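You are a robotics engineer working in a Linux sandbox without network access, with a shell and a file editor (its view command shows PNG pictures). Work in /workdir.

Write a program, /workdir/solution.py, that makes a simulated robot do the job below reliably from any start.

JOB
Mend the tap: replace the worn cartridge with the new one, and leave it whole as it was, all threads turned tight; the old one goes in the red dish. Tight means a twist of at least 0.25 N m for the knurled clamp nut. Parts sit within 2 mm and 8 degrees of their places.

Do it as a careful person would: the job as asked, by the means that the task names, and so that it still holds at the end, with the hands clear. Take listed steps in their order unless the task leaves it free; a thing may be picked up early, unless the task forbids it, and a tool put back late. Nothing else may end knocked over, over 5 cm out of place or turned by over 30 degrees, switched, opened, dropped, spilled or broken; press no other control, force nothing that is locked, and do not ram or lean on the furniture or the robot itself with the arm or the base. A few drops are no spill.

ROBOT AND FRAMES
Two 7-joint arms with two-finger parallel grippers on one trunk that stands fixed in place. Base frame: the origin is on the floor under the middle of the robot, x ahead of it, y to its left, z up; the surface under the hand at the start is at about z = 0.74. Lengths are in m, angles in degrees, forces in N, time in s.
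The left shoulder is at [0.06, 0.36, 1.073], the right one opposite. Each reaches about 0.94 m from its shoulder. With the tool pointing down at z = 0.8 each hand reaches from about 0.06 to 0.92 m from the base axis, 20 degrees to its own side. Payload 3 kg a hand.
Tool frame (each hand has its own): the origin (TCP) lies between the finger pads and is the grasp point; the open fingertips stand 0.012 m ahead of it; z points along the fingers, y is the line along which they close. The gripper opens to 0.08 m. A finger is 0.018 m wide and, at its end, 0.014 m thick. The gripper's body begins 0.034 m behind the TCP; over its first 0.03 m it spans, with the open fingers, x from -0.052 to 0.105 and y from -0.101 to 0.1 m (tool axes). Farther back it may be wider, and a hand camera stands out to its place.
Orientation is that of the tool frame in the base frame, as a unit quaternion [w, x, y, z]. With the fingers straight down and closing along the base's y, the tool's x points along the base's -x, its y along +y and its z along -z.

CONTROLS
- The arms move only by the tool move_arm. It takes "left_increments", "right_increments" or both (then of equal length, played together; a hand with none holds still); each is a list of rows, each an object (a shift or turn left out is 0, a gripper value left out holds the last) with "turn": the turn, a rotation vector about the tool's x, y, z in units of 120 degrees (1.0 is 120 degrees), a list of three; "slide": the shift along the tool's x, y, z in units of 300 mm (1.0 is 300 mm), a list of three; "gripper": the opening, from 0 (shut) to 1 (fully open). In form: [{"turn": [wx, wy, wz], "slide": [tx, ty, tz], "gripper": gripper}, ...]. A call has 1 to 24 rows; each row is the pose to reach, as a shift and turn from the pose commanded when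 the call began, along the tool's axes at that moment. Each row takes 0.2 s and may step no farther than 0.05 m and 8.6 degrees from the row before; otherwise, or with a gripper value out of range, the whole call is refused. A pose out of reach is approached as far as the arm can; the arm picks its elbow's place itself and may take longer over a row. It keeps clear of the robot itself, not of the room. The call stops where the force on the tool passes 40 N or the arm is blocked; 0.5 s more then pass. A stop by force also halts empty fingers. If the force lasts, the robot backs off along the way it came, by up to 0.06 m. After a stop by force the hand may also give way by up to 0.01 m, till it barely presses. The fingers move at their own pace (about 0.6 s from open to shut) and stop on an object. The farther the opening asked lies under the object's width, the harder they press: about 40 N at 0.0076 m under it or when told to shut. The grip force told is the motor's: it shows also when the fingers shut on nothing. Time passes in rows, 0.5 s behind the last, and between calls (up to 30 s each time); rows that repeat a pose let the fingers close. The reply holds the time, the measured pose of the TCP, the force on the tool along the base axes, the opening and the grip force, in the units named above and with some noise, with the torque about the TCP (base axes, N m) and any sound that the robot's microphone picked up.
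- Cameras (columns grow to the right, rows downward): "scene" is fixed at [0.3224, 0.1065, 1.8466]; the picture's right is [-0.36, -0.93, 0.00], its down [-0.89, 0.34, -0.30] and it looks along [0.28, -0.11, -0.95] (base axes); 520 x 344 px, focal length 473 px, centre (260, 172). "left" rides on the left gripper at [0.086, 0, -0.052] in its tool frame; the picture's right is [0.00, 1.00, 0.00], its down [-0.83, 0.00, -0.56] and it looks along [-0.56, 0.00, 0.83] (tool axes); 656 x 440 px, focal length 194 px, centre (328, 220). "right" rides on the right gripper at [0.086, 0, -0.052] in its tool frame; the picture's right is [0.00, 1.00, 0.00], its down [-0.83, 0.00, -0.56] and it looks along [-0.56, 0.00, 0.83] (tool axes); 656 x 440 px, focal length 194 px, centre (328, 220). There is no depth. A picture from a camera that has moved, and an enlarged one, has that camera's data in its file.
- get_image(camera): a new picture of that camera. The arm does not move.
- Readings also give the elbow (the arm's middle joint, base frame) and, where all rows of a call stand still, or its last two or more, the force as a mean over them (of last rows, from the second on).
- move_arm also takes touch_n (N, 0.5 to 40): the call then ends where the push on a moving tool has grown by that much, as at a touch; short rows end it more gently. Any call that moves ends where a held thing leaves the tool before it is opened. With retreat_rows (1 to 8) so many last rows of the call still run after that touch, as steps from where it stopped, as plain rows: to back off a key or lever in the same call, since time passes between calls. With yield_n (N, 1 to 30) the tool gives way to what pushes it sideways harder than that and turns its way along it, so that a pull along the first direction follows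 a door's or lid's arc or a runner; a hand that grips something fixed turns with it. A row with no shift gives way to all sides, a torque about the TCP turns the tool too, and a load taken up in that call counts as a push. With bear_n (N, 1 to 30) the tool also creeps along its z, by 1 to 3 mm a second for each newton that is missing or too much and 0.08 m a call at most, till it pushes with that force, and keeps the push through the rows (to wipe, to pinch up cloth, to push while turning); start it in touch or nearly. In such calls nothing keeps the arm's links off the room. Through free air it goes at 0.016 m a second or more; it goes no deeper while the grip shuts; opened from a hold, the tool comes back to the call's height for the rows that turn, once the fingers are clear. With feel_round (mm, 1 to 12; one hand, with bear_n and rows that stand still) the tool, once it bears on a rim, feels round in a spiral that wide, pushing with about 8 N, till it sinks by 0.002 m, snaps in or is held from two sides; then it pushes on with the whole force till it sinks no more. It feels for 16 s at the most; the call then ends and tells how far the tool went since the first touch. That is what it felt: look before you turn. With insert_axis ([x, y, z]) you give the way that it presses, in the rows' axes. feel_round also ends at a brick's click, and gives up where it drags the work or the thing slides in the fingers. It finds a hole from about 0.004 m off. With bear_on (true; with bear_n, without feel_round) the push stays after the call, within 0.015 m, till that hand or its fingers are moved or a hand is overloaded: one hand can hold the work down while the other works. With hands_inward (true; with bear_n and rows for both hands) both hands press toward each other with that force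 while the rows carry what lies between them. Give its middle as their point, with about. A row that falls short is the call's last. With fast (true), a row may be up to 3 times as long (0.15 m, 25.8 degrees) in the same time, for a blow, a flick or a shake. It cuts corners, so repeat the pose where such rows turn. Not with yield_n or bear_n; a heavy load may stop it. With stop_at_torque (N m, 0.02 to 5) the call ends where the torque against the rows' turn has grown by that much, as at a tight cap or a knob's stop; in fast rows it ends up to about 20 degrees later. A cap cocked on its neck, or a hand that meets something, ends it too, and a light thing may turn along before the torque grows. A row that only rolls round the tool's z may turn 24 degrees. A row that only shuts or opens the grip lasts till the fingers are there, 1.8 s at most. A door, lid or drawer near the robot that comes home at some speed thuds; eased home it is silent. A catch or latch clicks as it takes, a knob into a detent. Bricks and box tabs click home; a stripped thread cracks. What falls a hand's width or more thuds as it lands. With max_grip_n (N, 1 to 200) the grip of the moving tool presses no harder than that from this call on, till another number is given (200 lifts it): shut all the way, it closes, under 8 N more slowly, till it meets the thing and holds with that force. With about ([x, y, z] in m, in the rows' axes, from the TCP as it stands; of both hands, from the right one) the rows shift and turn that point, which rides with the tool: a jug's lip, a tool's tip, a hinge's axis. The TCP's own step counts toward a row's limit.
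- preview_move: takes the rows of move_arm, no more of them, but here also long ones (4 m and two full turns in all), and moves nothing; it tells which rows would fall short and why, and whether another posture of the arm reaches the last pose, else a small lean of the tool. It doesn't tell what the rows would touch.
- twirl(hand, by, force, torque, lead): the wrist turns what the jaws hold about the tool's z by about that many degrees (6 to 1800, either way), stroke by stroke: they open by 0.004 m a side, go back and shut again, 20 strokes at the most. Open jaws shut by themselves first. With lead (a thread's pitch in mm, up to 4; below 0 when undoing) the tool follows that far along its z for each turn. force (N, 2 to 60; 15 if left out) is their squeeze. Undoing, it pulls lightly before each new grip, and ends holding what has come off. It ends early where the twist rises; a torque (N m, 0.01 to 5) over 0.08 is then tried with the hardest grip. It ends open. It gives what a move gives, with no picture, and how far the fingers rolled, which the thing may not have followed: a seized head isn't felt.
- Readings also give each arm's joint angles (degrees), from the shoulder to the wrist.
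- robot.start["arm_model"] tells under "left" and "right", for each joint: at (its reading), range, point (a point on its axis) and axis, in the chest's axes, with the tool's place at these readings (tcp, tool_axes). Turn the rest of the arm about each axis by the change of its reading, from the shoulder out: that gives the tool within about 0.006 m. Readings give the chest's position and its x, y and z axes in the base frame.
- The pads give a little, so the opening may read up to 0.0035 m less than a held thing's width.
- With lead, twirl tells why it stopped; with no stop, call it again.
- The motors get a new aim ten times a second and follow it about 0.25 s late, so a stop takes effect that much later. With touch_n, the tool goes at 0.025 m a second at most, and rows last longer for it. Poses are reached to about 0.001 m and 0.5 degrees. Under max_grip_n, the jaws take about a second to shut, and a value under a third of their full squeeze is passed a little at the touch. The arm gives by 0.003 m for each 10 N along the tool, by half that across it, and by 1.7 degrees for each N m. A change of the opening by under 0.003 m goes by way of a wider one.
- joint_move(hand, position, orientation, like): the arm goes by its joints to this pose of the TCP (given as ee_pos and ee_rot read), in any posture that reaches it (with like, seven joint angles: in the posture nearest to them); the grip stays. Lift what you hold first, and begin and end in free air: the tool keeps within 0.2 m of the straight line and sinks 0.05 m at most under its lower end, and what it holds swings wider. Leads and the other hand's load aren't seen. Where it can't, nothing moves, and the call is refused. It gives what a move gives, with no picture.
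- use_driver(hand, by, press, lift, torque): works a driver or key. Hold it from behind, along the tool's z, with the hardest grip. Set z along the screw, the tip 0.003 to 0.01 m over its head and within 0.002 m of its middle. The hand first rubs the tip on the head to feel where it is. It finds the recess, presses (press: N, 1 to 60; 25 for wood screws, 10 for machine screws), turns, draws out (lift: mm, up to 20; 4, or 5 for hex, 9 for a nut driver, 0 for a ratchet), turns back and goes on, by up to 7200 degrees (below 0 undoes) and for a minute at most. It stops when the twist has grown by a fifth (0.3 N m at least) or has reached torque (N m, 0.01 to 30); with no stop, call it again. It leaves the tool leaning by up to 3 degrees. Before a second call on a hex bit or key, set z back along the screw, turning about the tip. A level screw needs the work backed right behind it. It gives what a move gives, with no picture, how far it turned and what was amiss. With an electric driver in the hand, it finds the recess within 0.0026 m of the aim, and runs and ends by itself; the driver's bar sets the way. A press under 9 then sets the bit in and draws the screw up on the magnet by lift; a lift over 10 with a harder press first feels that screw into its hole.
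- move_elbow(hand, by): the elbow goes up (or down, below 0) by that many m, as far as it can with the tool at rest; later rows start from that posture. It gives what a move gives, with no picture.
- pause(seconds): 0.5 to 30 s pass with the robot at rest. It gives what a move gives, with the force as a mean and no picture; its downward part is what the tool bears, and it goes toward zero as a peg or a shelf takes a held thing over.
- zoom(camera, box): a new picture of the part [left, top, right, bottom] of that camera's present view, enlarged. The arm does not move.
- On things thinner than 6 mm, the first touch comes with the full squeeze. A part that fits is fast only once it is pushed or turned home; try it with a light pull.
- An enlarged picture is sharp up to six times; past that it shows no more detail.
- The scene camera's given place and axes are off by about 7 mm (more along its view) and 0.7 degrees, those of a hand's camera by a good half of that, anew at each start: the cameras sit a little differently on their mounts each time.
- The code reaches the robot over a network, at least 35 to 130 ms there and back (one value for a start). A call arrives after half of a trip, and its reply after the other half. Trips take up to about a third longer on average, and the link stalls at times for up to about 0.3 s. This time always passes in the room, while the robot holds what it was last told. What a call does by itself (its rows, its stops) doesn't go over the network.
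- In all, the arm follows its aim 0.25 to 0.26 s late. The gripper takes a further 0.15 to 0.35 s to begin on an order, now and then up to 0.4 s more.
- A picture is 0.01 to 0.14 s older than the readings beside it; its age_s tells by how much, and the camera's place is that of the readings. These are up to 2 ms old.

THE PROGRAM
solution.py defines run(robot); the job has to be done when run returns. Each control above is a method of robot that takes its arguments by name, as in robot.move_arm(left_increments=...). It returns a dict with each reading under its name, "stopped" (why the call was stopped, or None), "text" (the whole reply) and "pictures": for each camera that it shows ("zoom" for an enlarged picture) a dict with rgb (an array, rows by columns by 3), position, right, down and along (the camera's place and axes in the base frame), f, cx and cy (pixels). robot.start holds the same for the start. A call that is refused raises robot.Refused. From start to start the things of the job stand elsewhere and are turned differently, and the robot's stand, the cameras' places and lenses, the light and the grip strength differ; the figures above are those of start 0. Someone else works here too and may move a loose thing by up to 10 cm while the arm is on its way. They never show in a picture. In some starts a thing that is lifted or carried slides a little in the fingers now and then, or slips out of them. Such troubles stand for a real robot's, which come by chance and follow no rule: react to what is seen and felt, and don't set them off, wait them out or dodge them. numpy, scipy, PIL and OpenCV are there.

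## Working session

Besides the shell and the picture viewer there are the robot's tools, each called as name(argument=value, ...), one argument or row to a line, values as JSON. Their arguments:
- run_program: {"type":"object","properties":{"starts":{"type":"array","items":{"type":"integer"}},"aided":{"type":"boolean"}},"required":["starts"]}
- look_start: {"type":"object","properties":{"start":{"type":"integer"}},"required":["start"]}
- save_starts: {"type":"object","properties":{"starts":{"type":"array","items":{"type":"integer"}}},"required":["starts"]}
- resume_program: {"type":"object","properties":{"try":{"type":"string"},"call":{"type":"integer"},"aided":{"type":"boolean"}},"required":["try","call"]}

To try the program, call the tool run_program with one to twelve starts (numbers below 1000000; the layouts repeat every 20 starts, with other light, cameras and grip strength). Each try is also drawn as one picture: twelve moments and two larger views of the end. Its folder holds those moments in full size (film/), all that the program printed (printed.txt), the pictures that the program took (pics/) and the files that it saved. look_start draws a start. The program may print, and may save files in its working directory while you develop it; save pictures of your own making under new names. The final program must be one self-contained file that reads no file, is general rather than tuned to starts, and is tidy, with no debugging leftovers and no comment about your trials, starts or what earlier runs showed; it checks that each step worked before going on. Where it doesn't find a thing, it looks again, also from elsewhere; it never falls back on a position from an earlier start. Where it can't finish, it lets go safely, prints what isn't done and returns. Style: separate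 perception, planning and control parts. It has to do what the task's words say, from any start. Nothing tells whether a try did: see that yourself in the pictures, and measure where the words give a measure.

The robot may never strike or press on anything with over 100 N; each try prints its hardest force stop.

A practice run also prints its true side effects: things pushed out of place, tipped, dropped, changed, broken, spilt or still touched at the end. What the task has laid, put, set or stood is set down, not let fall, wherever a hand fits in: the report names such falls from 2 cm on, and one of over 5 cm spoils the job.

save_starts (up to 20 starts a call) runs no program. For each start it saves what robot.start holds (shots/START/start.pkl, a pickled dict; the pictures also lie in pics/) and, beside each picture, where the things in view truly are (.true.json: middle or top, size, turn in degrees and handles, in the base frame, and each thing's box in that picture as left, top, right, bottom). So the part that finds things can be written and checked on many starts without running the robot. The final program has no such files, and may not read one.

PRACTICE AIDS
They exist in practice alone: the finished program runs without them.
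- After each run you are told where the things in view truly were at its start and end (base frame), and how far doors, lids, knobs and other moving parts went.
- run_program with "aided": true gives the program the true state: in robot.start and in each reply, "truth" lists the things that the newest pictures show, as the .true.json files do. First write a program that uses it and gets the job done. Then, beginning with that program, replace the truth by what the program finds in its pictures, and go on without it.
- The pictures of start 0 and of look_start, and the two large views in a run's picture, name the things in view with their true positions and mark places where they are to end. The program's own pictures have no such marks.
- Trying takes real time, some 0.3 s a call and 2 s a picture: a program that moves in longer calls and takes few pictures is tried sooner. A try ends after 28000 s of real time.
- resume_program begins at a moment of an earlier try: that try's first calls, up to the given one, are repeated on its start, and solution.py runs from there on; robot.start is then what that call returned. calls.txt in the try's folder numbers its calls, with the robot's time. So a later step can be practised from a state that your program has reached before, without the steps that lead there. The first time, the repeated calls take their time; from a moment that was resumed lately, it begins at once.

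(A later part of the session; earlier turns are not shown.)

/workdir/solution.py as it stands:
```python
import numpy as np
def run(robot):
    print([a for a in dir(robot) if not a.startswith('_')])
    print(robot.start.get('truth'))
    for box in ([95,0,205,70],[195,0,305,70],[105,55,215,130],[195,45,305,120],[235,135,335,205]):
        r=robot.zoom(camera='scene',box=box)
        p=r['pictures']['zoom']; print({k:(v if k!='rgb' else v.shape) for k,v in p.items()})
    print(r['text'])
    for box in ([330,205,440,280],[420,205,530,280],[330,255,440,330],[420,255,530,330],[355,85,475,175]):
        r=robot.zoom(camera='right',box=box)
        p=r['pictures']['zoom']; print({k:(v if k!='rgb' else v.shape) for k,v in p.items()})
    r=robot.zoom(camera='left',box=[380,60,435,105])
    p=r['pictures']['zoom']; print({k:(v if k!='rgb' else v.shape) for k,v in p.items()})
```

```bash
cd /workdir; ls runs runs/002_start0 runs/002_start0/*; head -c 2500 runs/002_start0/printed.txt; cat runs/002_start0/calls.txt; python3 - <<'E'
from PIL import Image
import glob, numpy as np
f=sorted(glob.glob('runs/002_start0/pics/*zoom*.png'))
im=[np.array(Image.open(x).convert('RGB')) for x in f]
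Image.fromarray(np.vstack([np.hstack(im[0:2]),np.hstack(im[2:4])])).resize((1560,1032),Image.LANCZOS).save('pics/a.png')
Image.fromarray(np.vstack([np.hstack(im[5:7]),np.hstack(im[7:9])])[::-1,::-1]).save('pics/b.png')
Image.fromarray(np.hstack([im[9],im[10],np.pad(im[4],((0,96),(0,0),(0,0)))])).save('pics/c.png')
E
```

```text
runs/002_start0/calls.txt
runs/002_start0/film.png
runs/002_start0/printed.txt
runs/002_start0/solution.py

runs:
002_start0

runs/002_start0:
calls.txt
film
film.png
pics
printed.txt
solution.py

runs/002_start0/film:
00_0s.png
01_0s.png
02_0s.png
03_0s.png
04_0s.png
05_0s.png
06_1s.png
07_1s.png
08_1s.png
09_1s.png
10_1s.png
11_1s.png

runs/002_start0/pics:
000_left.json
000_left.png
000_right.json
000_right.png
000_scene.json
000_scene.png
001_zoom.json
001_zoom.png
002_zoom.json
002_zoom.png
003_zoom.json
003_zoom.png
004_zoom.json
004_zoom.png
005_zoom.json
005_zoom.png
006_zoom.json
006_zoom.png
007_zoom.json
007_zoom.png
008_zoom.json
008_zoom.png
009_zoom.json
009_zoom.png
010_zoom.json
010_zoom.png
011_zoom.json
011_zoom.png
['Refused', 'start']
[{'name': 'mixer tap', 'centre': [0.615, -0.073, 0.798], 'size': [0.185, 0.11, 0.117], 'yaw': -109.0, 'tilt': 0, 'foot_top_z': [0.74, 0.857]}, {'name': 'new cartridge', 'centre': [0.51, 0.344, 0.777], 'size': [0.035, 0.035, 0.073], 'yaw': -99.0, 'tilt': 0, 'foot_top_z': [0.74, 0.813]}, {'name': 'chrome dome cover', 'centre': [0.624, -0.047, 0.859], 'size': [0.056, 0.056, 0.025], 'yaw': -109.0, 'tilt': 0, 'foot_top_z': [0.847, 0.872]}, {'name': 'tap lever', 'centre': [0.613, -0.08, 0.892], 'size': [0.111, 0.042, 0.036], 'yaw': -109.0, 'tilt': 0, 'foot_top_z': [0.874, 0.91]}, {'name': 'mixer scrap', 'top': [0.663, -0.288, 0.744], 'size': [0.112, 0.112], 'yaw': -88.0}, {'name': 'red dish', 'centre':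 [0.663, -0.288, 0.751], 'size': [0.12, 0.12, 0.022], 'yaw': -88.0, 'tilt': 0, 'foot_top_z': [0.74, 0.762]}, {'name': 'grey parts tray', 'centre': [0.655, 0.255, 0.746], 'size': [0.24, 0.17, 0.013], 'yaw': -90.0, 'tilt': 0, 'foot_top_z': [0.74, 0.753]}]
{'position': array([0.3224, 0.1065, 1.8466]), 'right': array([-0.3585, -0.9335,  0.    ]), 'down': array([-0.8906,  0.342 , -0.3   ]), 'along': array([ 0.28  , -0.1075, -0.954 ]), 'f': 2233.9, 'cx': 780.0, 'cy': 813.1, 'age_s': 0.086, 'rgb': (344, 520, 3)}
{'position': array([0.3224, 0.1065, 1.8466]), 'right': array([-0.3585, -0.9335,  0.    ]), 'down': array([-0.8906,  0.342 , -0.3   ]), 'along': array([ 0.28  , -0.1075, -0.954 ]), 'f': 2233.9, 'cx': 307.3, 'cy': 813.1, 'age_s': 0.083, 'rgb': (344, 520, 3)}
{'position': array([0.3224, 0.1065, 1.8466]), 'right': array([-0.3585, -0.9335,  0.    ]), 'down': array([-0.8906,  0.342 , -0.3   ]), 'along': array([ 0.28  , -0.1075, -0.954 ]), 'f': 2167.5, 'cx': 718.7, 'cy': 536.6, 'age_s': 0.06, 'rgb': (344, 520, 3)}
{'position': array([0.3224, 0.1065, 1.8466]), 'right': array([-0.3585, -0.9335,  0.    ]), 'down': array([-0.8906,  0.342 , -0.3   ]), 'along': array([ 0.28  , -0.1075, -0.954 ]), 'f': 2167.5, 'cx': 305.9, 'cy': 582.5, 'age_s': 0.067, 'rgb': (344, 520, 3)}
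{'position': array([0.3224, 0.1065, 1.8466]), 'right': array([-0.3585, -0.9335,  0.    ]), 'down': array([-0.8906,  0.342 , -0.3   ]), 'along': array([ 0.28  , -0.1075, -0.954 ]), 'f': 2322.3, 'cx': 137.1, 'cy': 181.8, 'age_s': 0.064, 'rgb': (344, 520, 3)}
4.91 times; it has an f, cx and cy of its own
{'position': array([ 0.5393, -0.2305,  1.1921]), 'right': array([-5.0e-04,  1.0e+00, -1.2e-03]), 'down': array([0.8271, 0.0011, 0.5621]), 'along': array([ 5.621e-01, -7.000e-04, -8.271e-01])1 0.1 s zoom
2 0.2 s zoom
3 0.3 s zoom
4 0.5 s zoom
5 0.6 s zoom
6 0.7 s zoom
7 0.8 s zoom
8 1.0 s zoom
9 1.1 s zoom
10 1.2 s zoom
11 1.4 s zoom
```

View /workdir/pics/a.png

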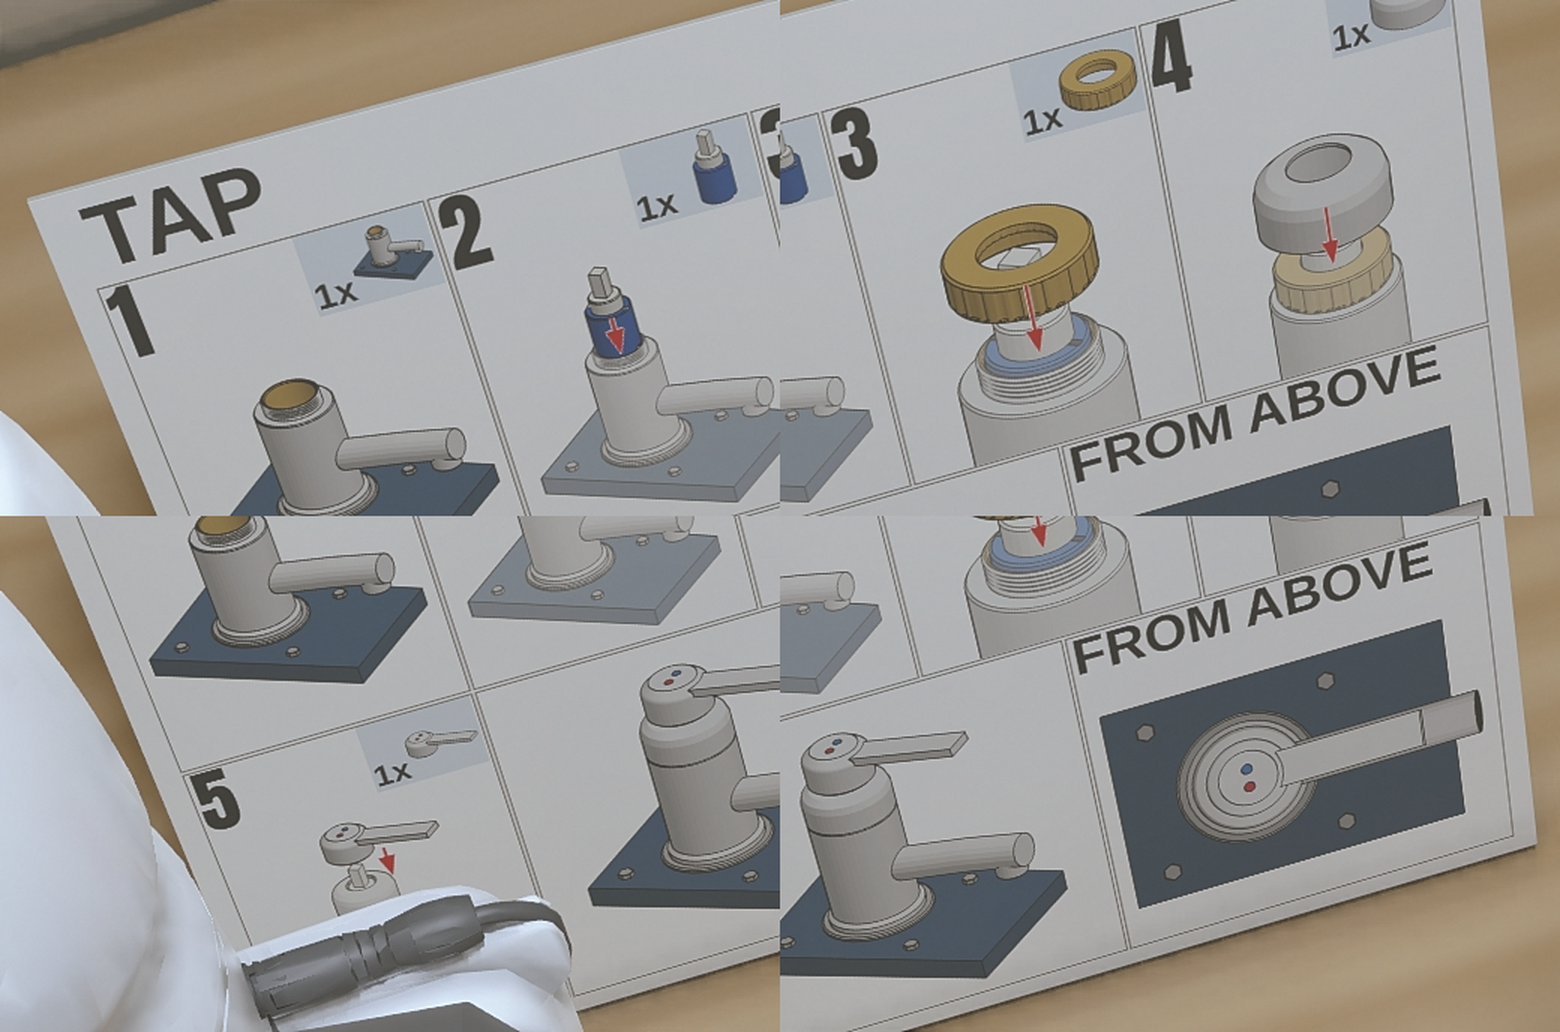

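View /workdir/pics/c.png

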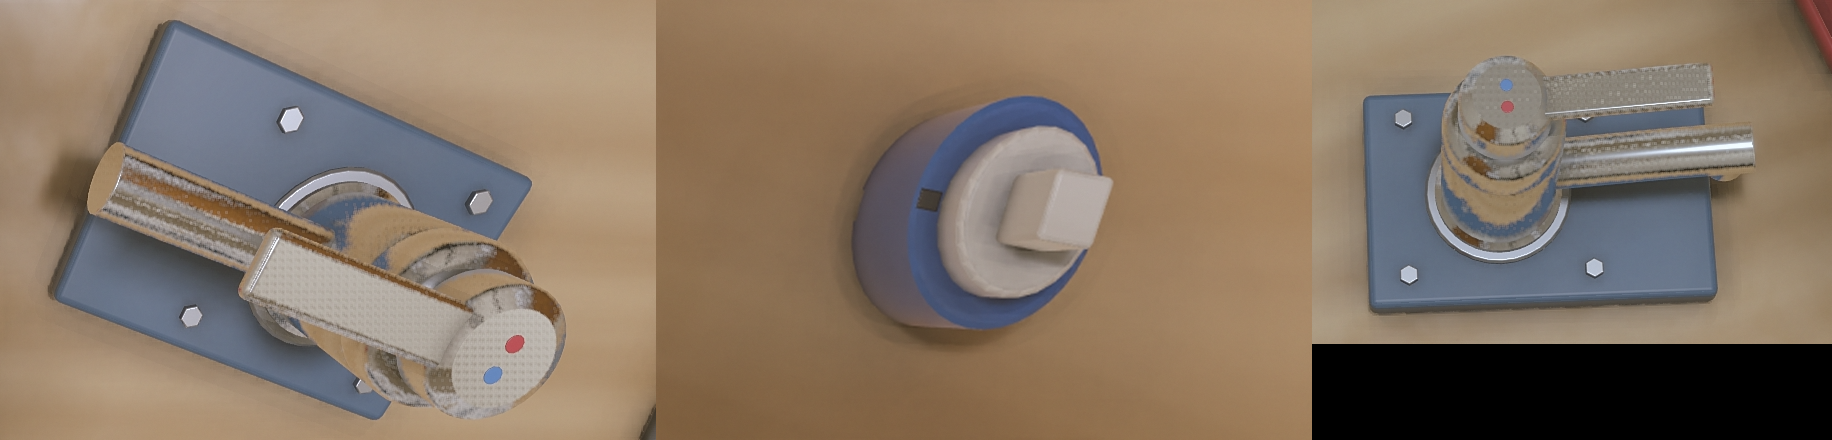

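```bash
mkdir -p /workdir/dev; cd /workdir; cat > dev/xlib.py <<'E'
import numpy as np, time, pickle
from scipy.spatial.transform import Rotation as Rot
np.set_printoptions(precision=4,suppress=True,linewidth=160)
def down(yaw):
    return Rot.from_euler('z',yaw,degrees=True).as_matrix()@np.diag([-1.,1,-1])
class Bot:
    def __init__(s,robot):
        s.r=robot; s.st=dict(robot.start); s.truth={}
        s.upd(robot.start)
    def upd(s,r):
        s.st.update(r)
        for t in r.get('truth',[]) or []: s.truth[t['name']]=t
        return r
    def pos(s,h): return np.array(s.st[h+'_ee_pos'])
    def rot(s,h):
        w,x,y,z=s.st[h+'_ee_rot']; return Rot.from_quat([x,y,z,w]).as_matrix()
    def yaw(s,h):
        R=s.rot(h); return np.degrees(np.arctan2(-R[1,0],-R[0,0]))
    def show(s,h,tag=''):
        st=s.st; R=s.rot(h)
        print(f"{tag:14s} t={st['t']:.1f} p={s.pos(h)} yaw={s.yaw(h):.2f} z={np.degrees(R[:2,2]).round(2)} F={st[h+'_wrist_force']} T={st[h+'_ft_torque']} w={st[h+'_gripper_width']} g={st[h+'_grasp_force']} q7={st[h+'_joint angles'][6]} stop={st.get('stopped')}")
    def call(s,name,**k): return s.upd(getattr(s.r,name)(**k))
    def rows(s,h,rows,**k): return s.call('move_arm',**{h+'_increments':rows},**k)
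    def go(s,h,p=None,R=None,g=None,step=0.04,astep=8,hold=0,**k):
        for _ in range(10):
            p0,R0=s.pos(h),s.rot(h)
            d=R0.T@(np.array(p)-p0) if p is not None else np.zeros(3)
            w=Rot.from_matrix(R0.T@R).as_rotvec(degrees=True) if R is not None else np.zeros(3)
            n=max(1,int(np.ceil(max(np.linalg.norm(d)/step,np.linalg.norm(w)/astep))))
            m=min(n,24-hold)
            rows=[dict(slide=list(d*i/n/0.3),turn=list(w*i/n/120)) for i in range(1,m+1)]
            rows+= [dict(rows[-1]) for _ in range(hold)]
            if g is not None:
                for r in rows: r['gripper']=g/0.08
            r=s.rows(h,rows,**k)
            if m==n or r['stopped']: return r
    def rel(s,h,d,turn=0,n=1,hold=0,**k):
        d=s.rot(h).T@np.array(d,float)
        rows=[dict(slide=list(d*i/n/0.3),turn=[0,0,-turn*i/n/120]) for i in range(1,n+1)]
        return s.rows(h,rows+[rows[-1]]*hold,**k)
    def grip(s,h,w,**k): return s.rows(h,[dict(gripper=w/0.08)],**k)
    def look(s,h,P,size):
        R=s.rot(h); c=s.pos(h)+R@np.array([0.086,0,-0.052]); v=R.T@(np.array(P)-c)
        z=v@np.array([-.5622,0,.827]); u=328+193.5*v[1]/z; w=220+193.5*(v@np.array([-.827,0,-.5622]))/z
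        hh=max(440/12,193.5*size/z/2); hw=hh*656/440
        u=np.clip(u,hw,656-hw); w=np.clip(w,hh,440-hh)
        return s.call('zoom',camera=h,box=[u-hw,w-hh,u+hw,w+hh])['pictures']['zoom']
E
cat > dev/mk.sh <<'E'
#!/bin/bash
cat /workdir/dev/xlib.py - > /workdir/solution.py
E
chmod +x dev/mk.sh
cat > dev/mont.py <<'E'
import sys,glob,numpy as np
from PIL import Image,ImageDraw
def mont(files,out,cols=3,scale=1.0):
    ims=[Image.open(f).convert('RGB') for f in files]
    W=int(max(i.width for i in ims)*scale);H=int(max(i.height for i in ims)*scale)
    M=Image.new('RGB',(W*min(cols,len(ims)),H*((len(ims)+cols-1)//cols)))
    for k,(i,f) in enumerate(zip(ims,files)):
        i=i.resize((int(i.width*scale),int(i.height*scale)),Image.LANCZOS); ImageDraw.Draw(i).text((4,4),f.split('/')[-1],fill=(255,255,0))
        M.paste(i,(W*(k%cols),H*(k//cols)))
    M.save(out)
if __name__=='__main__':
    run=sorted(glob.glob('/workdir/runs/*'))[-1] if sys.argv[1]=='last' else glob.glob('/workdir/runs/'+sys.argv[1]+'*')[0]
    pat=sys.argv[2] if len(sys.argv)>2 else 'zoom'
    f=sorted(glob.glob(run+'/pics/*'+pat+'*.png'))
    if len(sys.argv)>5: f=eval('f['+sys.argv[5]+']')
    print(run,len(f))
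    mont(f,'/workdir/pics/m.png',int(sys.argv[3]) if len(sys.argv)>3 else 3,float(sys.argv[4]) if len(sys.argv)>4 else 1)
E
dev/mk.sh <<'E'
def run(robot):
    b=Bot(robot); h='right'
    c=np.array(b.truth['chrome dome cover']['centre']); ty=b.truth['mixer tap']['yaw']
    t0=time.time()
    r=b.go('left',b.pos('left')+[-0.1,0.25,0]); print(r['text'],r['pictures'].keys(),time.time()-t0)
    b.go(h,[c[0],c[1],1.0],down(0)); b.show(h)
    b.go(h,[c[0],c[1],0.95],down(0)); b.show(h)
    b.look(h,[c[0],c[1],0.88],0.1)
    b.go(h,[c[0],c[1],0.95],down(ty+180)); b.show(h)
    b.look(h,[c[0],c[1],0.88],0.1)
    b.go(h,[c[0],c[1],0.95],down(ty+180)); b.show(h)
    b.go(h,[c[0],c[1],0.891],down(ty+180),step=0.01,touch_n=5); b.show(h)
    b.look(h,[c[0],c[1],0.88],0.1)
    r=b.grip(h,0); b.show(h,'shut')
    b.call('pause',seconds=1); b.show(h)
    for i in range(8):
        r=b.rel(h,[0,0,0.003],n=2,hold=2); b.show(h,'pull')
    print(r['text'])
    b.rel(h,[0,0,0.03],n=3); b.show(h,'up')
    b.look(h,[c[0],c[1],0.90],0.12)
    print(b.truth,time.time()-t0)
E
```

```text
(no output)
```

run_program(
  starts=[0],
  aided=true,
)

```text
start 0: the program ran to its end; ended at 28 s after 21 calls; force stops 0; side effects: mixer lever is still touched; picture: runs/003_start0/film.png
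truly, at the start (base frame, m): mixer tap middle [0.615, -0.073, 0.798], turned -109.0 degrees; new cartridge middle [0.51, 0.344, 0.777], turned -99.0 degrees; chrome dome cover middle [0.624, -0.047, 0.859], turned -109.0 degrees; tap lever middle [0.613, -0.08, 0.892], turned -109.0 degrees; mixer scrap top [0.663, -0.288, 0.744], turned -88.0 degrees; red dish middle [0.663, -0.288, 0.751], turned -88.0 degrees; grey parts tray middle [0.655, 0.255, 0.746], turned -90.0 degrees
truly, at the end (base frame, m): mixer tap middle [0.615, -0.073, 0.798], turned -109.0 degrees; new cartridge middle [0.51, 0.344, 0.777], turned -99.0 degrees; chrome dome cover middle [0.624, -0.047, 0.859], turned -109.0 degrees; tap lever middle [0.612, -0.079, 0.947], turned -109.0 degrees; mixer scrap top [0.663, -0.288, 0.744], turned -88.0 degrees; tap leaflet middle [0.91, -0.007, 0.873], turned -93.0 degrees; red dish middle [0.663, -0.288, 0.751], turned -88.0 degrees; grey parts tray middle [0.655, 0.255, 0.746], turned -90.0 degrees
8 z=[-0.13  0.19] F=[0.5, -0.9, -1.3] T=[0.02, 0.0, 0.01] w=0.0417 g=39.3 q7=-33.8 stop=None
pull           t=26.4 p=[ 0.6229 -0.0471  0.9148] yaw=70.88 z=[-0.13  0.19] F=[-0.1, -0.5, -0.8] T=[0.03, 0.03, -0.02] w=0.0417 g=39.4 q7=-33.9 stop=None
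t: 26.4
left_ee_pos: [0.5078, 0.4513, 1.1498]
left_ee_rot: [0.0, 0.0, 1.0, 0.0]
left_wrist_force: [-0.4, -0.6, 0.1]
left_mean force: [0.22, -0.04, 0.11]
left_ft_torque: [0.0, -0.05, -0.01]
left_gripper_width: 0.0797
left_grasp_force: 0.1
left_joint angles: [-0.5, -18.7, -9.8, 126.6, -3.3, 71.8, -8.8]
left_elbow: [0.037, 0.3717, 1.3948]
right_ee_pos: [0.6229, -0.0471, 0.9148]
right_ee_rot: [0.0, -0.58, 0.815, 0.002]
right_wrist_force: [-0.1, -0.5, -0.8]
right_mean force: [0.22, 0.18, -0.96]
right_ft_torque: [0.03, 0.03, -0.02]
right_gripper_width: 0.0417
right_grasp_force: 39.4
right_joint angles: [10.1, 28.4, 20.8, 105.1, -12.7, 48.8, -33.9]
right_elbow: [0.269, -0.2941, 1.3131]
right joints allow a turn about the tool's z of: [190.0, -200.0]
chest position: [-0.0, -0.0002, 1.073]
chest axes: [[1.0, 0.0, 0.0], [0.0, 1.0, 0.0], [0.0, 0.0, 1.0]]
up             t=27.6 p=[ 0.6227 -0.0469  0.9451] yaw=70.88 z=[-0.13  0.19] F=[-0.1, 0.5, -0.9] T=[0.03, 0.0, 0.0] w=0.0417 g=40.3 q7=-34.7 stop=None
{'mixer tap': {'name': 'mixer tap', 'centre': [0.615, -0.073, 0.798], 'size': [0.185, 0.11, 0.117], 'yaw': -109.0, 'tilt': 0, 'foot_top_z': [0.74, 0.857]}, 'new cartridge': {'name': 'new cartridge', 'centre': [0.51, 0.344, 0.777], 'size': [0.035, 0.035, 0.073], 'yaw': -99.0, 'tilt': 0, 'foot_top_z': [0.74, 0.813]}, 'chrome dome cover': {'name': 'chrome dome cover', 'centre': [0.624, -0.047, 0.859], 'size': [0.056, 0.056, 0.025], 'yaw': -109.0, 'tilt': 0, 'foot_top_z': [0.847, 0.872]}, 'tap lever': {'name': 'tap lever', 'centre': [0.612, -0.079, 0.947], 'size': [0.111, 0.042, 0.036], 'yaw': -109.0, 'tilt': 0, 'foot_top_z': [0.928, 0.965]}, 'mixer scrap': {'name': 'mixer scrap', 'top': [0.663, -0.288, 0.744], 'size': [0.112, 0.112], 'yaw': -88.0}, 'red dish': {'name': 'red dish', 'centre':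 [0.663, -0.288, 0.751], 'size': [0.12, 0.12, 0.022], 'yaw': -88.0, 'tilt': 0, 'foot_top_z': [0.74, 0.762]}, 'grey parts tray': {'name': 'grey parts tray', 'centre': [0.655, 0.255, 0.746], 'size': [0.24, 0.17, 0.013], 'yaw': -90.0, 'tilt': 0, 'foot_top_z': [0.74, 0.753]}, 'tap leaflet': {'name': 'tap leaflet', 'centre': [0.91, -0.007, 0.873], 'size': [0.42, 0.193, 0.265], 'yaw': -93.0, 'tilt': 0, 'foot_top_z': [0.74, 1.005]}} 43.346765756607056
```

```bash
cd /workdir; cut -c1-220 runs/003*/printed.txt | head -42; ls runs/003*/pics | grep png | tr '\n' ' '; python3 dev/mont.py last zoom 2
```

```text
t: 2.0
left_ee_pos: [0.5079, 0.4518, 1.1502]
left_ee_rot: [0.001, 0.001, 1.0, -0.001]
left_wrist_force: [0.8, -0.1, 0.9]
left_ft_torque: [0.03, 0.02, -0.03]
left_gripper_width: 0.0797
left_grasp_force: 0.0
left_joint angles: [-0.5, -18.7, -9.9, 126.6, -3.2, 71.8, -9.0]
left_elbow: [0.0344, 0.3748, 1.3982]
right_ee_pos: [0.6259, -0.232, 1.1391]
right_ee_rot: [0.0, 0.0, 1.0, 0.0]
right_wrist_force: [0.4, 0.4, 0.1]
right_ft_torque: [0.0, 0.0, 0.02]
right_gripper_width: 0.0801
right_grasp_force: 0.1
right_joint angles: [7.8, 3.4, 5.1, 104.1, -0.3, 72.5, 13.0]
right_elbow: [0.1585, -0.3354, 1.3827]
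left joints allow a turn about the tool's z of: [250.0, -130.0]
chest position: [-0.0, -0.0003, 1.073]
chest axes: [[1.0, 0.0001, 0.0], [-0.0001, 1.0, 0.0001], [0.0, -0.0001, 1.0]] dict_keys([]) 1.9269766807556152
               t=3.8 p=[ 0.623  -0.0468  1.0003] yaw=-0.11 z=[-0.   -0.11] F=[0.4, -0.9, 0.2] T=[0.02, -0.03, -0.01] w=0.0801 g=0.0 q7=32.3 stop=None
               t=4.9 p=[ 0.6244 -0.0466  0.9491] yaw=-0.00 z=[0. 0.] F=[0.0, 0.6, -0.1] T=[0.0, -0.03, -0.02] w=0.0801 g=0.1 q7=32.7 stop=None
               t=7.4 p=[ 0.6251 -0.0475  0.951 ] yaw=71.20 z=[0.09 0.07] F=[0.3, 0.8, -0.7] T=[-0.03, 0.01, 0.03] w=0.0801 g=0.1 q7=-34.9 stop=None
               t=8.4 p=[ 0.624  -0.0468  0.9499] yaw=71.04 z=[0.09 0.07] F=[-0.2, -1.0, 0.4] T=[0.0, 0.0, -0.01] w=0.0801 g=0.0 q7=-34.6 stop=None
               t=11.4 p=[ 0.6227 -0.0469  0.8907] yaw=71.04 z=[ 0.16 -0.03] F=[-0.9, -0.2, 0.7] T=[-0.01, 0.02, 0.01] w=0.0801 g=0.0 q7=-33.0 stop=None
shut           t=13.3 p=[ 0.6238 -0.0473  0.8906] yaw=70.87 z=[-0.52  0.33] F=[4.9, 0.4, 0.0] T=[0.02, 0.22, 0.01] w=0.0417 g=40.0 q7=-33.6 stop=None
               t=14.9 p=[ 0.6238 -0.0473  0.8906] yaw=70.78 z=[-0.52  0.33] F=[4.0, -0.4, 0.2] T=[0.04, 0.28, 0.06] w=0.0417 g=39.5 q7=-33.5 stop=None
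pull           t=16.4 p=[ 0.6238 -0.0473  0.8906] yaw=70.87 z=[-0.52  0.33] F=[5.5, 1.0, -6.0] T=[0.12, 0.17, 0.01] w=0.0417 g=40.0 q7=-33.5 stop=None
pull           t=17.8 p=[ 0.6233 -0.0474  0.8962] yaw=70.88 z=[-0.13  0.19] F=[3.9, -0.1, -2.5] T=[-0.02, -0.04, -0.03] w=0.0417 g=39.9 q7=-33.4 stop=None
pull           t=19.3 p=[ 0.6235 -0.0474  0.8999] yaw=70.88 z=[-0.13  0.19] F=[0.3, -0.2, -2.2] T=[0.02, 0.0, 0.0] w=0.0417 g=39.8 q7=-33.5 stop=None
pull           t=20.7 p=[ 0.624  -0.0468  0.9028] yaw=70.88 z=[-0.13  0.19] F=[0.0, -1.2, -1.1] T=[0.01, 0.0, 0.02] w=0.0417 g=39.7 q7=-33.6 stop=None
pull           t=22.1 p=[ 0.6236 -0.0467  0.9056] yaw=70.88 z=[-0.13  0.19] F=[0.2, -0.2, -0.8] T=[-0.01, -0.03, -0.03] w=0.0417 g=40.0 q7=-33.6 stop=None
pull           t=23.6 p=[ 0.6239 -0.0468  0.9084] yaw=70.88 z=[-0.13  0.19] F=[-0.6, 0.4, -0.9] T=[0.0, 0.0, 0.0] w=0.0417 g=40.0 q7=-33.7 stop=None
pull           t=25.0 p=[ 0.6236 -0.0466  0.9122] yaw=70.88 z=[-0.13  0.19] F=[0.5, -0.9, -1.3] T=[0.02, 0.0, 0.01] w=0.0417 g=39.3 q7=-33.8 stop=None
pull           t=26.4 p=[ 0.6229 -0.0471  0.9148] yaw=70.88 z=[-0.13  0.19] F=[-0.1, -0.5, -0.8] T=[0.03, 0.03, -0.02] w=0.0417 g=39.4 q7=-33.9 stop=None
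t: 26.4
left_ee_pos: [0.5078, 0.4513, 1.1498]
left_ee_rot: [0.0, 0.0, 1.0, 0.0]
left_wrist_force: [-0.4, -0.6, 0.1]
left_mean force: [0.22, -0.04, 0.11]
left_ft_torque: [0.0, -0.05, -0.01]
left_gripper_width: 0.0797
000_left.png 000_right.png 000_scene.png 004_zoom.png 007_zoom.png 010_zoom.png 025_zoom.png /workdir/runs/003_start0 4
```

View /workdir/pics/m.png

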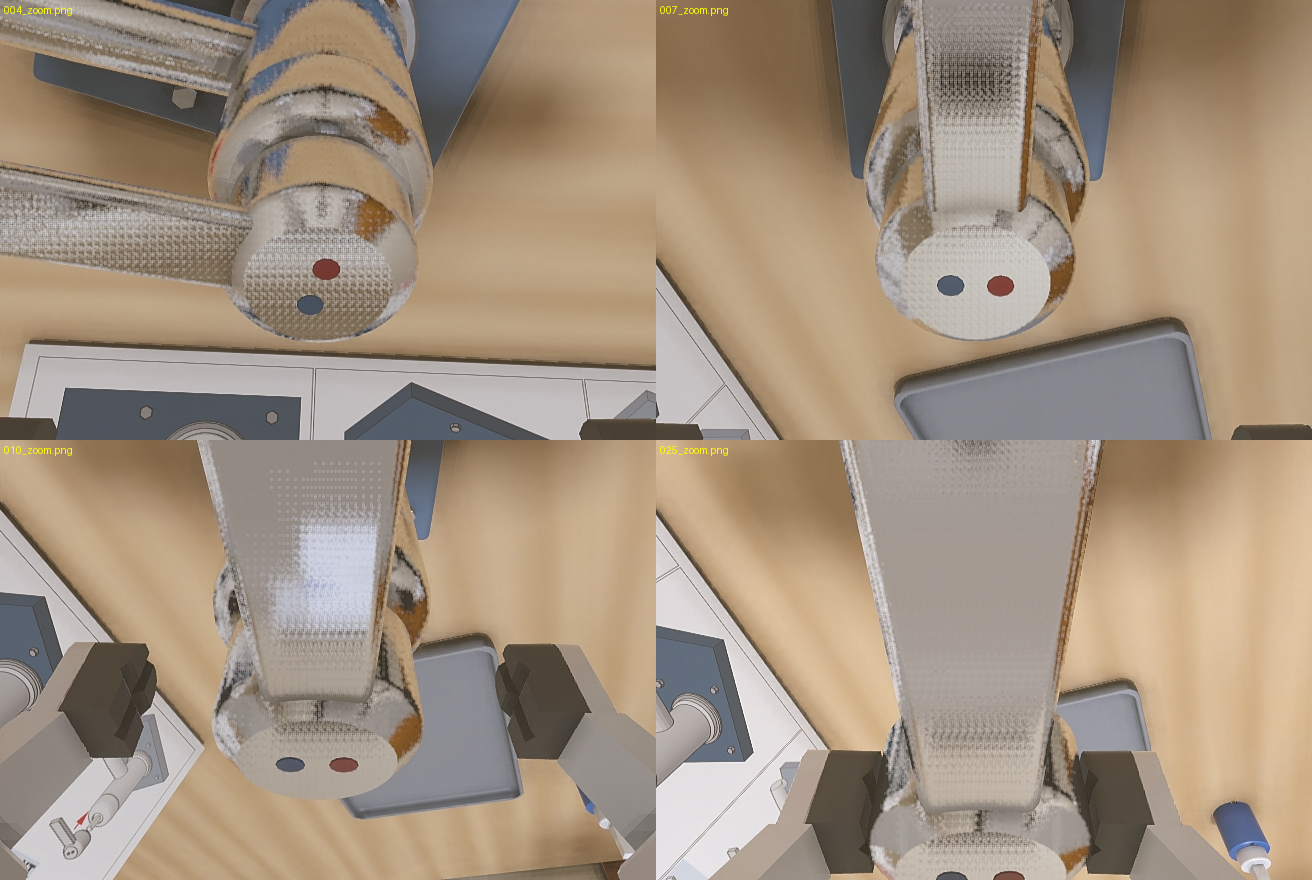

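View /workdir/runs/003_start0/film.png

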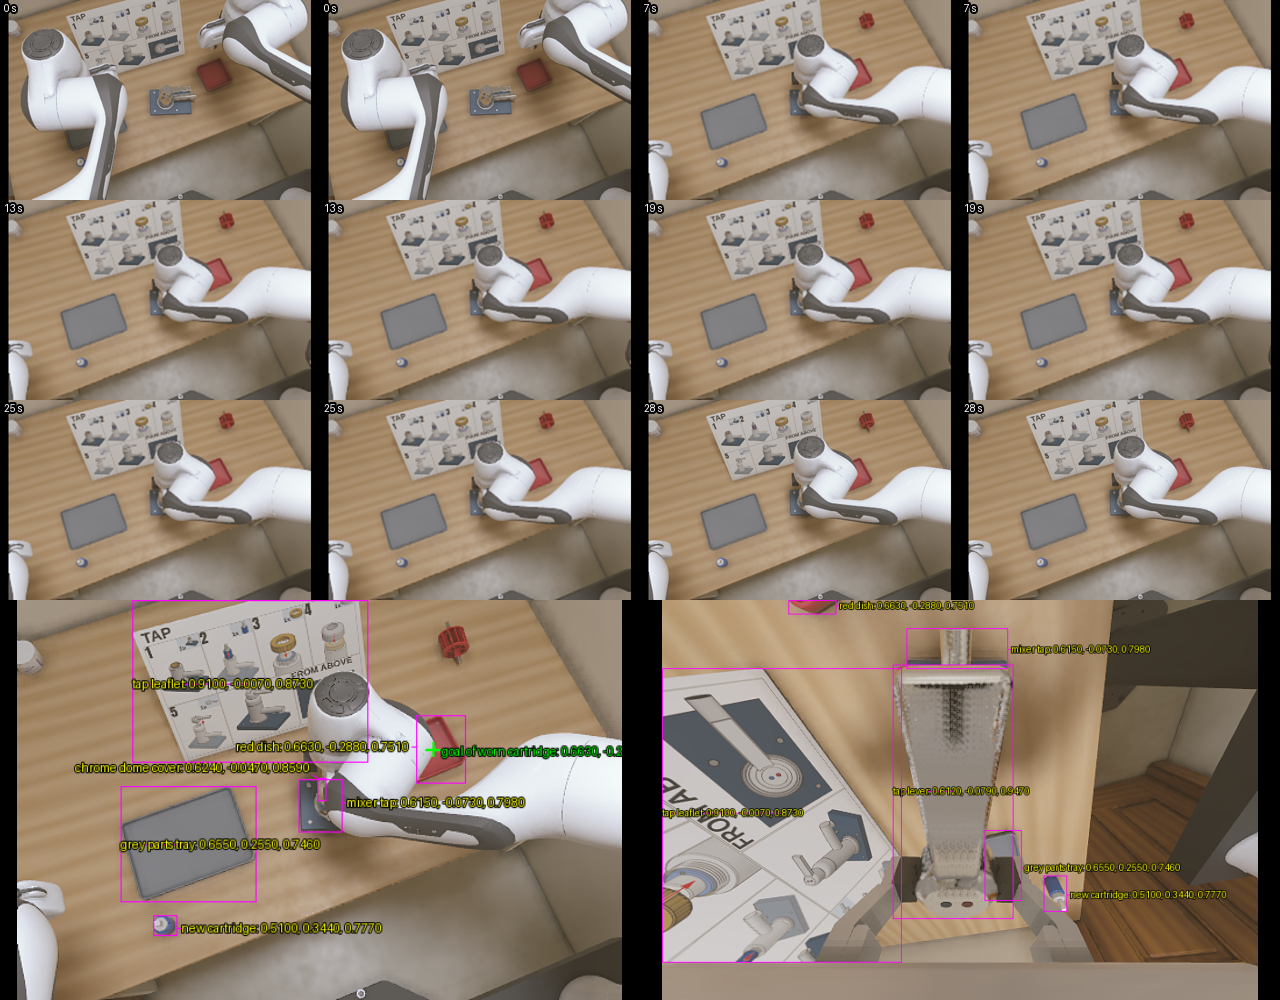

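```bash
cd /workdir; cat runs/003*/calls.txt | tail -3; dev/mk.sh <<'E'
def run(robot):
    b=Bot(robot); h='right'
    c=np.array([0.624,-0.047]); ty=-109
    b.go(h,[0.47,-0.10,0.945],down(71)); b.show(h)
    b.go(h,[0.47,-0.10,0.775],down(71)); b.show(h)
    b.rel(h,[0,0,-0.03],n=10,touch_n=3); b.show(h,'touch')
    b.grip(h,0.06); b.show(h)
    b.rel(h,[0,0,0.08],n=3); b.show(h)
    b.call('get_image',camera=h)
    b.look(h,[0.47,-0.1,0.76],0.12)
    print(b.truth['tap lever'])
    b.go(h,[0.47,-0.10,0.94],down(0),g=0.08); b.show(h)
    b.go(h,[*c,0.93],down(0)); b.show(h)
    b.look(h,[*c,0.87],0.08)
    b.go(h,[*c,0.858],down(0),step=0.01,touch_n=5); b.show(h)
    b.look(h,[*c,0.87],0.08)
    r=b.grip(h,0); b.show(h,'shut')
    b.call('pause',seconds=1); b.show(h)
    for i in range(5):
        r=b.rel(h,[0,0,0.002],n=2,hold=2); b.show(h,'pull')
    b.rel(h,[0,0,0.06],n=3,touch_n=15); b.show(h,'up')
    b.call('get_image',camera=h)
    b.look(h,[*c,0.86],0.08)
    for t in b.truth.values(): print(t)
E
```

```text
19 26.4 s move_arm
20 27.6 s move_arm
21 27.9 s zoom
```

resume_program(
  try="003_start0",
  call=21,
  aided=true,
)

```text
start 0: the program ran to its end; ended at 58 s after 22 calls; force stops 0; side effects: mixer dome is still touched; picture: runs/004_start0/film.png
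truly, at the start (base frame, m): mixer tap middle [0.615, -0.073, 0.798], turned -109.0 degrees; new cartridge middle [0.51, 0.344, 0.777], turned -99.0 degrees; chrome dome cover middle [0.624, -0.047, 0.859], turned -109.0 degrees; tap lever middle [0.613, -0.08, 0.892], turned -109.0 degrees; mixer scrap top [0.663, -0.288, 0.744], turned -88.0 degrees; red dish middle [0.663, -0.288, 0.751], turned -88.0 degrees; grey parts tray middle [0.655, 0.255, 0.746], turned -90.0 degrees
truly, at the end (base frame, m): mixer tap middle [0.615, -0.073, 0.798], turned -109.0 degrees; new cartridge middle [0.51, 0.344, 0.777], turned -99.0 degrees; chrome dome cover middle [0.624, -0.047, 0.929], turned -109.0 degrees; knurled clamp nut middle [0.623, -0.047, 0.855], turned -109.0 degrees; tap lever middle [0.459, -0.133, 0.758], turned -109.0 degrees; worn cartridge middle [0.623, -0.047, 0.856], turned -109.0 degrees; mixer scrap top [0.663, -0.288, 0.744], turned -88.0 degrees; tap leaflet middle [0.91, -0.007, 0.873], turned -93.0 degrees; red dish middle [0.663, -0.288, 0.751], turned -88.0 degrees; grey parts tray middle [0.655, 0.255, 0.746], turned -90.0 degrees
0.03, 0.04, 0.04] w=0.0557 g=40.2 q7=35.5 stop=None
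               t=47.7 p=[ 0.624  -0.0472  0.8586] yaw=0.34 z=[-0.12  0.23] F=[1.1, -2.4, 0.3] T=[-0.34, -0.03, -0.16] w=0.0557 g=40.1 q7=35.6 stop=None
pull           t=49.4 p=[ 0.6239 -0.0472  0.8586] yaw=0.34 z=[-0.12  0.23] F=[2.5, -2.1, -4.0] T=[-0.13, -0.03, -0.02] w=0.0557 g=39.7 q7=35.6 stop=None
pull           t=50.8 p=[ 0.6239 -0.0472  0.8586] yaw=0.34 z=[-0.23  0.23] F=[4.2, -0.4, -7.7] T=[0.0, -0.06, 0.0] w=0.0557 g=39.9 q7=35.6 stop=None
pull           t=52.2 p=[ 0.6239 -0.0472  0.8586] yaw=0.23 z=[-0.23  0.11] F=[4.5, 2.7, -12.9] T=[0.0, -0.05, -0.03] w=0.0557 g=39.7 q7=35.6 stop=None
pull           t=53.6 p=[ 0.6237 -0.0463  0.8673] yaw=0.34 z=[-0.12  0.23] F=[-0.2, -0.4, 0.3] T=[-0.04, 0.0, 0.02] w=0.0552 g=39.1 q7=35.4 stop=None
pull           t=55.1 p=[ 0.6235 -0.0465  0.8687] yaw=0.34 z=[-0.12  0.23] F=[0.1, 0.6, -0.3] T=[-0.01, -0.02, 0.0] w=0.0552 g=38.6 q7=35.4 stop=None
up             t=58.1 p=[ 0.6233 -0.0467  0.9285] yaw=0.34 z=[-0.12  0.23] F=[-0.3, -0.5, -0.9] T=[-0.01, 0.0, -0.01] w=0.0552 g=39.0 q7=34.1 stop=None
{'name': 'mixer tap', 'centre': [0.615, -0.073, 0.798], 'size': [0.185, 0.11, 0.117], 'yaw': -109.0, 'tilt': 0, 'foot_top_z': [0.74, 0.857]}
{'name': 'new cartridge', 'centre': [0.51, 0.344, 0.777], 'size': [0.035, 0.035, 0.073], 'yaw': -99.0, 'tilt': 0, 'foot_top_z': [0.74, 0.813]}
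{'name': 'chrome dome cover', 'centre': [0.624, -0.047, 0.929], 'size': [0.056, 0.056, 0.025], 'yaw': -109.0, 'tilt': 0, 'foot_top_z': [0.917, 0.942]}
{'name': 'tap lever', 'centre': [0.459, -0.133, 0.758], 'size': [0.111, 0.042, 0.036], 'yaw': -109.0, 'tilt': 0, 'foot_top_z': [0.74, 0.776]}
{'name': 'mixer scrap', 'top': [0.663, -0.288, 0.744], 'size': [0.112, 0.112], 'yaw': -88.0}
{'name': 'tap leaflet', 'centre': [0.91, -0.007, 0.873], 'size': [0.42, 0.193, 0.265], 'yaw': -93.0, 'tilt': 0, 'foot_top_z': [0.74, 1.005]}
{'name': 'red dish', 'centre': [0.663, -0.288, 0.751], 'size': [0.12, 0.12, 0.022], 'yaw': -88.0, 'tilt': 0, 'foot_top_z': [0.74, 0.762]}
{'name': 'grey parts tray', 'centre': [0.655, 0.255, 0.746], 'size': [0.24, 0.17, 0.013], 'yaw': -90.0, 'tilt': 0, 'foot_top_z': [0.74, 0.753]}
{'name': 'knurled clamp nut', 'centre': [0.623, -0.047, 0.855], 'size': [0.049, 0.049, 0.014], 'yaw': -109.0, 'tilt': 0, 'foot_top_z': [0.848, 0.862]}
{'name': 'worn cartridge', 'centre': [0.623, -0.047, 0.856], 'size': [0.035, 0.035, 0.073], 'yaw': -109.0, 'tilt': 0, 'foot_top_z': [0.82, 0.893]}
```

```bash
cd /workdir; cut -c1-220 $(ls -d runs/* | tail -1)/printed.txt | head -20; python3 dev/mont.py last '' 3
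```

```text
               t=29.5 p=[ 0.4706 -0.0995  0.9438] yaw=70.88 z=[0.09 0.07] F=[1.0, -0.3, -0.3] T=[0.0, 0.03, -0.01] w=0.0415 g=40.4 q7=-38.2 stop=None
               t=31.1 p=[ 0.4695 -0.1002  0.7753] yaw=70.88 z=[0.09 0.07] F=[0.0, -0.2, -0.2] T=[-0.03, -0.04, 0.0] w=0.0415 g=40.5 q7=-22.8 stop=None
touch          t=33.4 p=[ 0.47   -0.1003  0.7566] yaw=70.88 z=[0.09 0.07] F=[-0.3, 0.7, -0.4] T=[0.03, 0.04, 0.01] w=0.0415 g=39.8 q7=-21.5 stop=stopped in row 8 (right hand): the force on the tool changed by as much as 
               t=34.6 p=[ 0.4699 -0.1003  0.7565] yaw=70.88 z=[0.09 0.07] F=[0.3, -0.6, -1.0] T=[-0.04, 0.02, 0.0] w=0.0597 g=0.0 q7=-21.5 stop=None
               t=36.0 p=[ 0.4702 -0.1001  0.8366] yaw=70.88 z=[0.09 0.07] F=[0.5, -0.7, -0.1] T=[0.02, -0.01, 0.02] w=0.0597 g=0.1 q7=-28.5 stop=None
{'name': 'tap lever', 'centre': [0.459, -0.133, 0.758], 'size': [0.111, 0.042, 0.036], 'yaw': -109.0, 'tilt': 0, 'foot_top_z': [0.74, 0.776]}
               t=38.7 p=[ 0.4695 -0.0994  0.941 ] yaw=0.11 z=[0.11 0.  ] F=[-0.4, 0.8, 0.2] T=[-0.03, 0.01, -0.01] w=0.0797 g=0.0 q7=32.6 stop=None
               t=40.3 p=[ 0.6247 -0.047   0.9281] yaw=-0.12 z=[-0.46 -0.34] F=[-0.8, -0.2, -0.2] T=[-0.01, 0.01, 0.0] w=0.0797 g=0.1 q7=34.8 stop=None
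               t=44.2 p=[ 0.624  -0.0463  0.8587] yaw=0.34 z=[-0.12  0.34] F=[0.6, 1.1, 0.0] T=[-0.01, 0.04, 0.0] w=0.0797 g=0.1 q7=35.5 stop=stopped in row 8 (right hand): the force on the tool changed by as much as was
shut           t=46.1 p=[ 0.624  -0.0472  0.8586] yaw=0.34 z=[-0.12  0.23] F=[0.2, -3.0, 0.7] T=[0.03, 0.04, 0.04] w=0.0557 g=40.2 q7=35.5 stop=None
               t=47.7 p=[ 0.624  -0.0472  0.8586] yaw=0.34 z=[-0.12  0.23] F=[1.1, -2.4, 0.3] T=[-0.34, -0.03, -0.16] w=0.0557 g=40.1 q7=35.6 stop=None
pull           t=49.4 p=[ 0.6239 -0.0472  0.8586] yaw=0.34 z=[-0.12  0.23] F=[2.5, -2.1, -4.0] T=[-0.13, -0.03, -0.02] w=0.0557 g=39.7 q7=35.6 stop=None
pull           t=50.8 p=[ 0.6239 -0.0472  0.8586] yaw=0.34 z=[-0.23  0.23] F=[4.2, -0.4, -7.7] T=[0.0, -0.06, 0.0] w=0.0557 g=39.9 q7=35.6 stop=None
pull           t=52.2 p=[ 0.6239 -0.0472  0.8586] yaw=0.23 z=[-0.23  0.11] F=[4.5, 2.7, -12.9] T=[0.0, -0.05, -0.03] w=0.0557 g=39.7 q7=35.6 stop=None
pull           t=53.6 p=[ 0.6237 -0.0463  0.8673] yaw=0.34 z=[-0.12  0.23] F=[-0.2, -0.4, 0.3] T=[-0.04, 0.0, 0.02] w=0.0552 g=39.1 q7=35.4 stop=None
pull           t=55.1 p=[ 0.6235 -0.0465  0.8687] yaw=0.34 z=[-0.12  0.23] F=[0.1, 0.6, -0.3] T=[-0.01, -0.02, 0.0] w=0.0552 g=38.6 q7=35.4 stop=None
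up             t=58.1 p=[ 0.6233 -0.0467  0.9285] yaw=0.34 z=[-0.12  0.23] F=[-0.3, -0.5, -0.9] T=[-0.01, 0.0, -0.01] w=0.0552 g=39.0 q7=34.1 stop=None
{'name': 'mixer tap', 'centre': [0.615, -0.073, 0.798], 'size': [0.185, 0.11, 0.117], 'yaw': -109.0, 'tilt': 0, 'foot_top_z': [0.74, 0.857]}
{'name': 'new cartridge', 'centre': [0.51, 0.344, 0.777], 'size': [0.035, 0.035, 0.073], 'yaw': -99.0, 'tilt': 0, 'foot_top_z': [0.74, 0.813]}
{'name': 'chrome dome cover', 'centre': [0.624, -0.047, 0.929], 'size': [0.056, 0.056, 0.025], 'yaw': -109.0, 'tilt': 0, 'foot_top_z': [0.917, 0.942]}
/workdir/runs/004_start0 7
```

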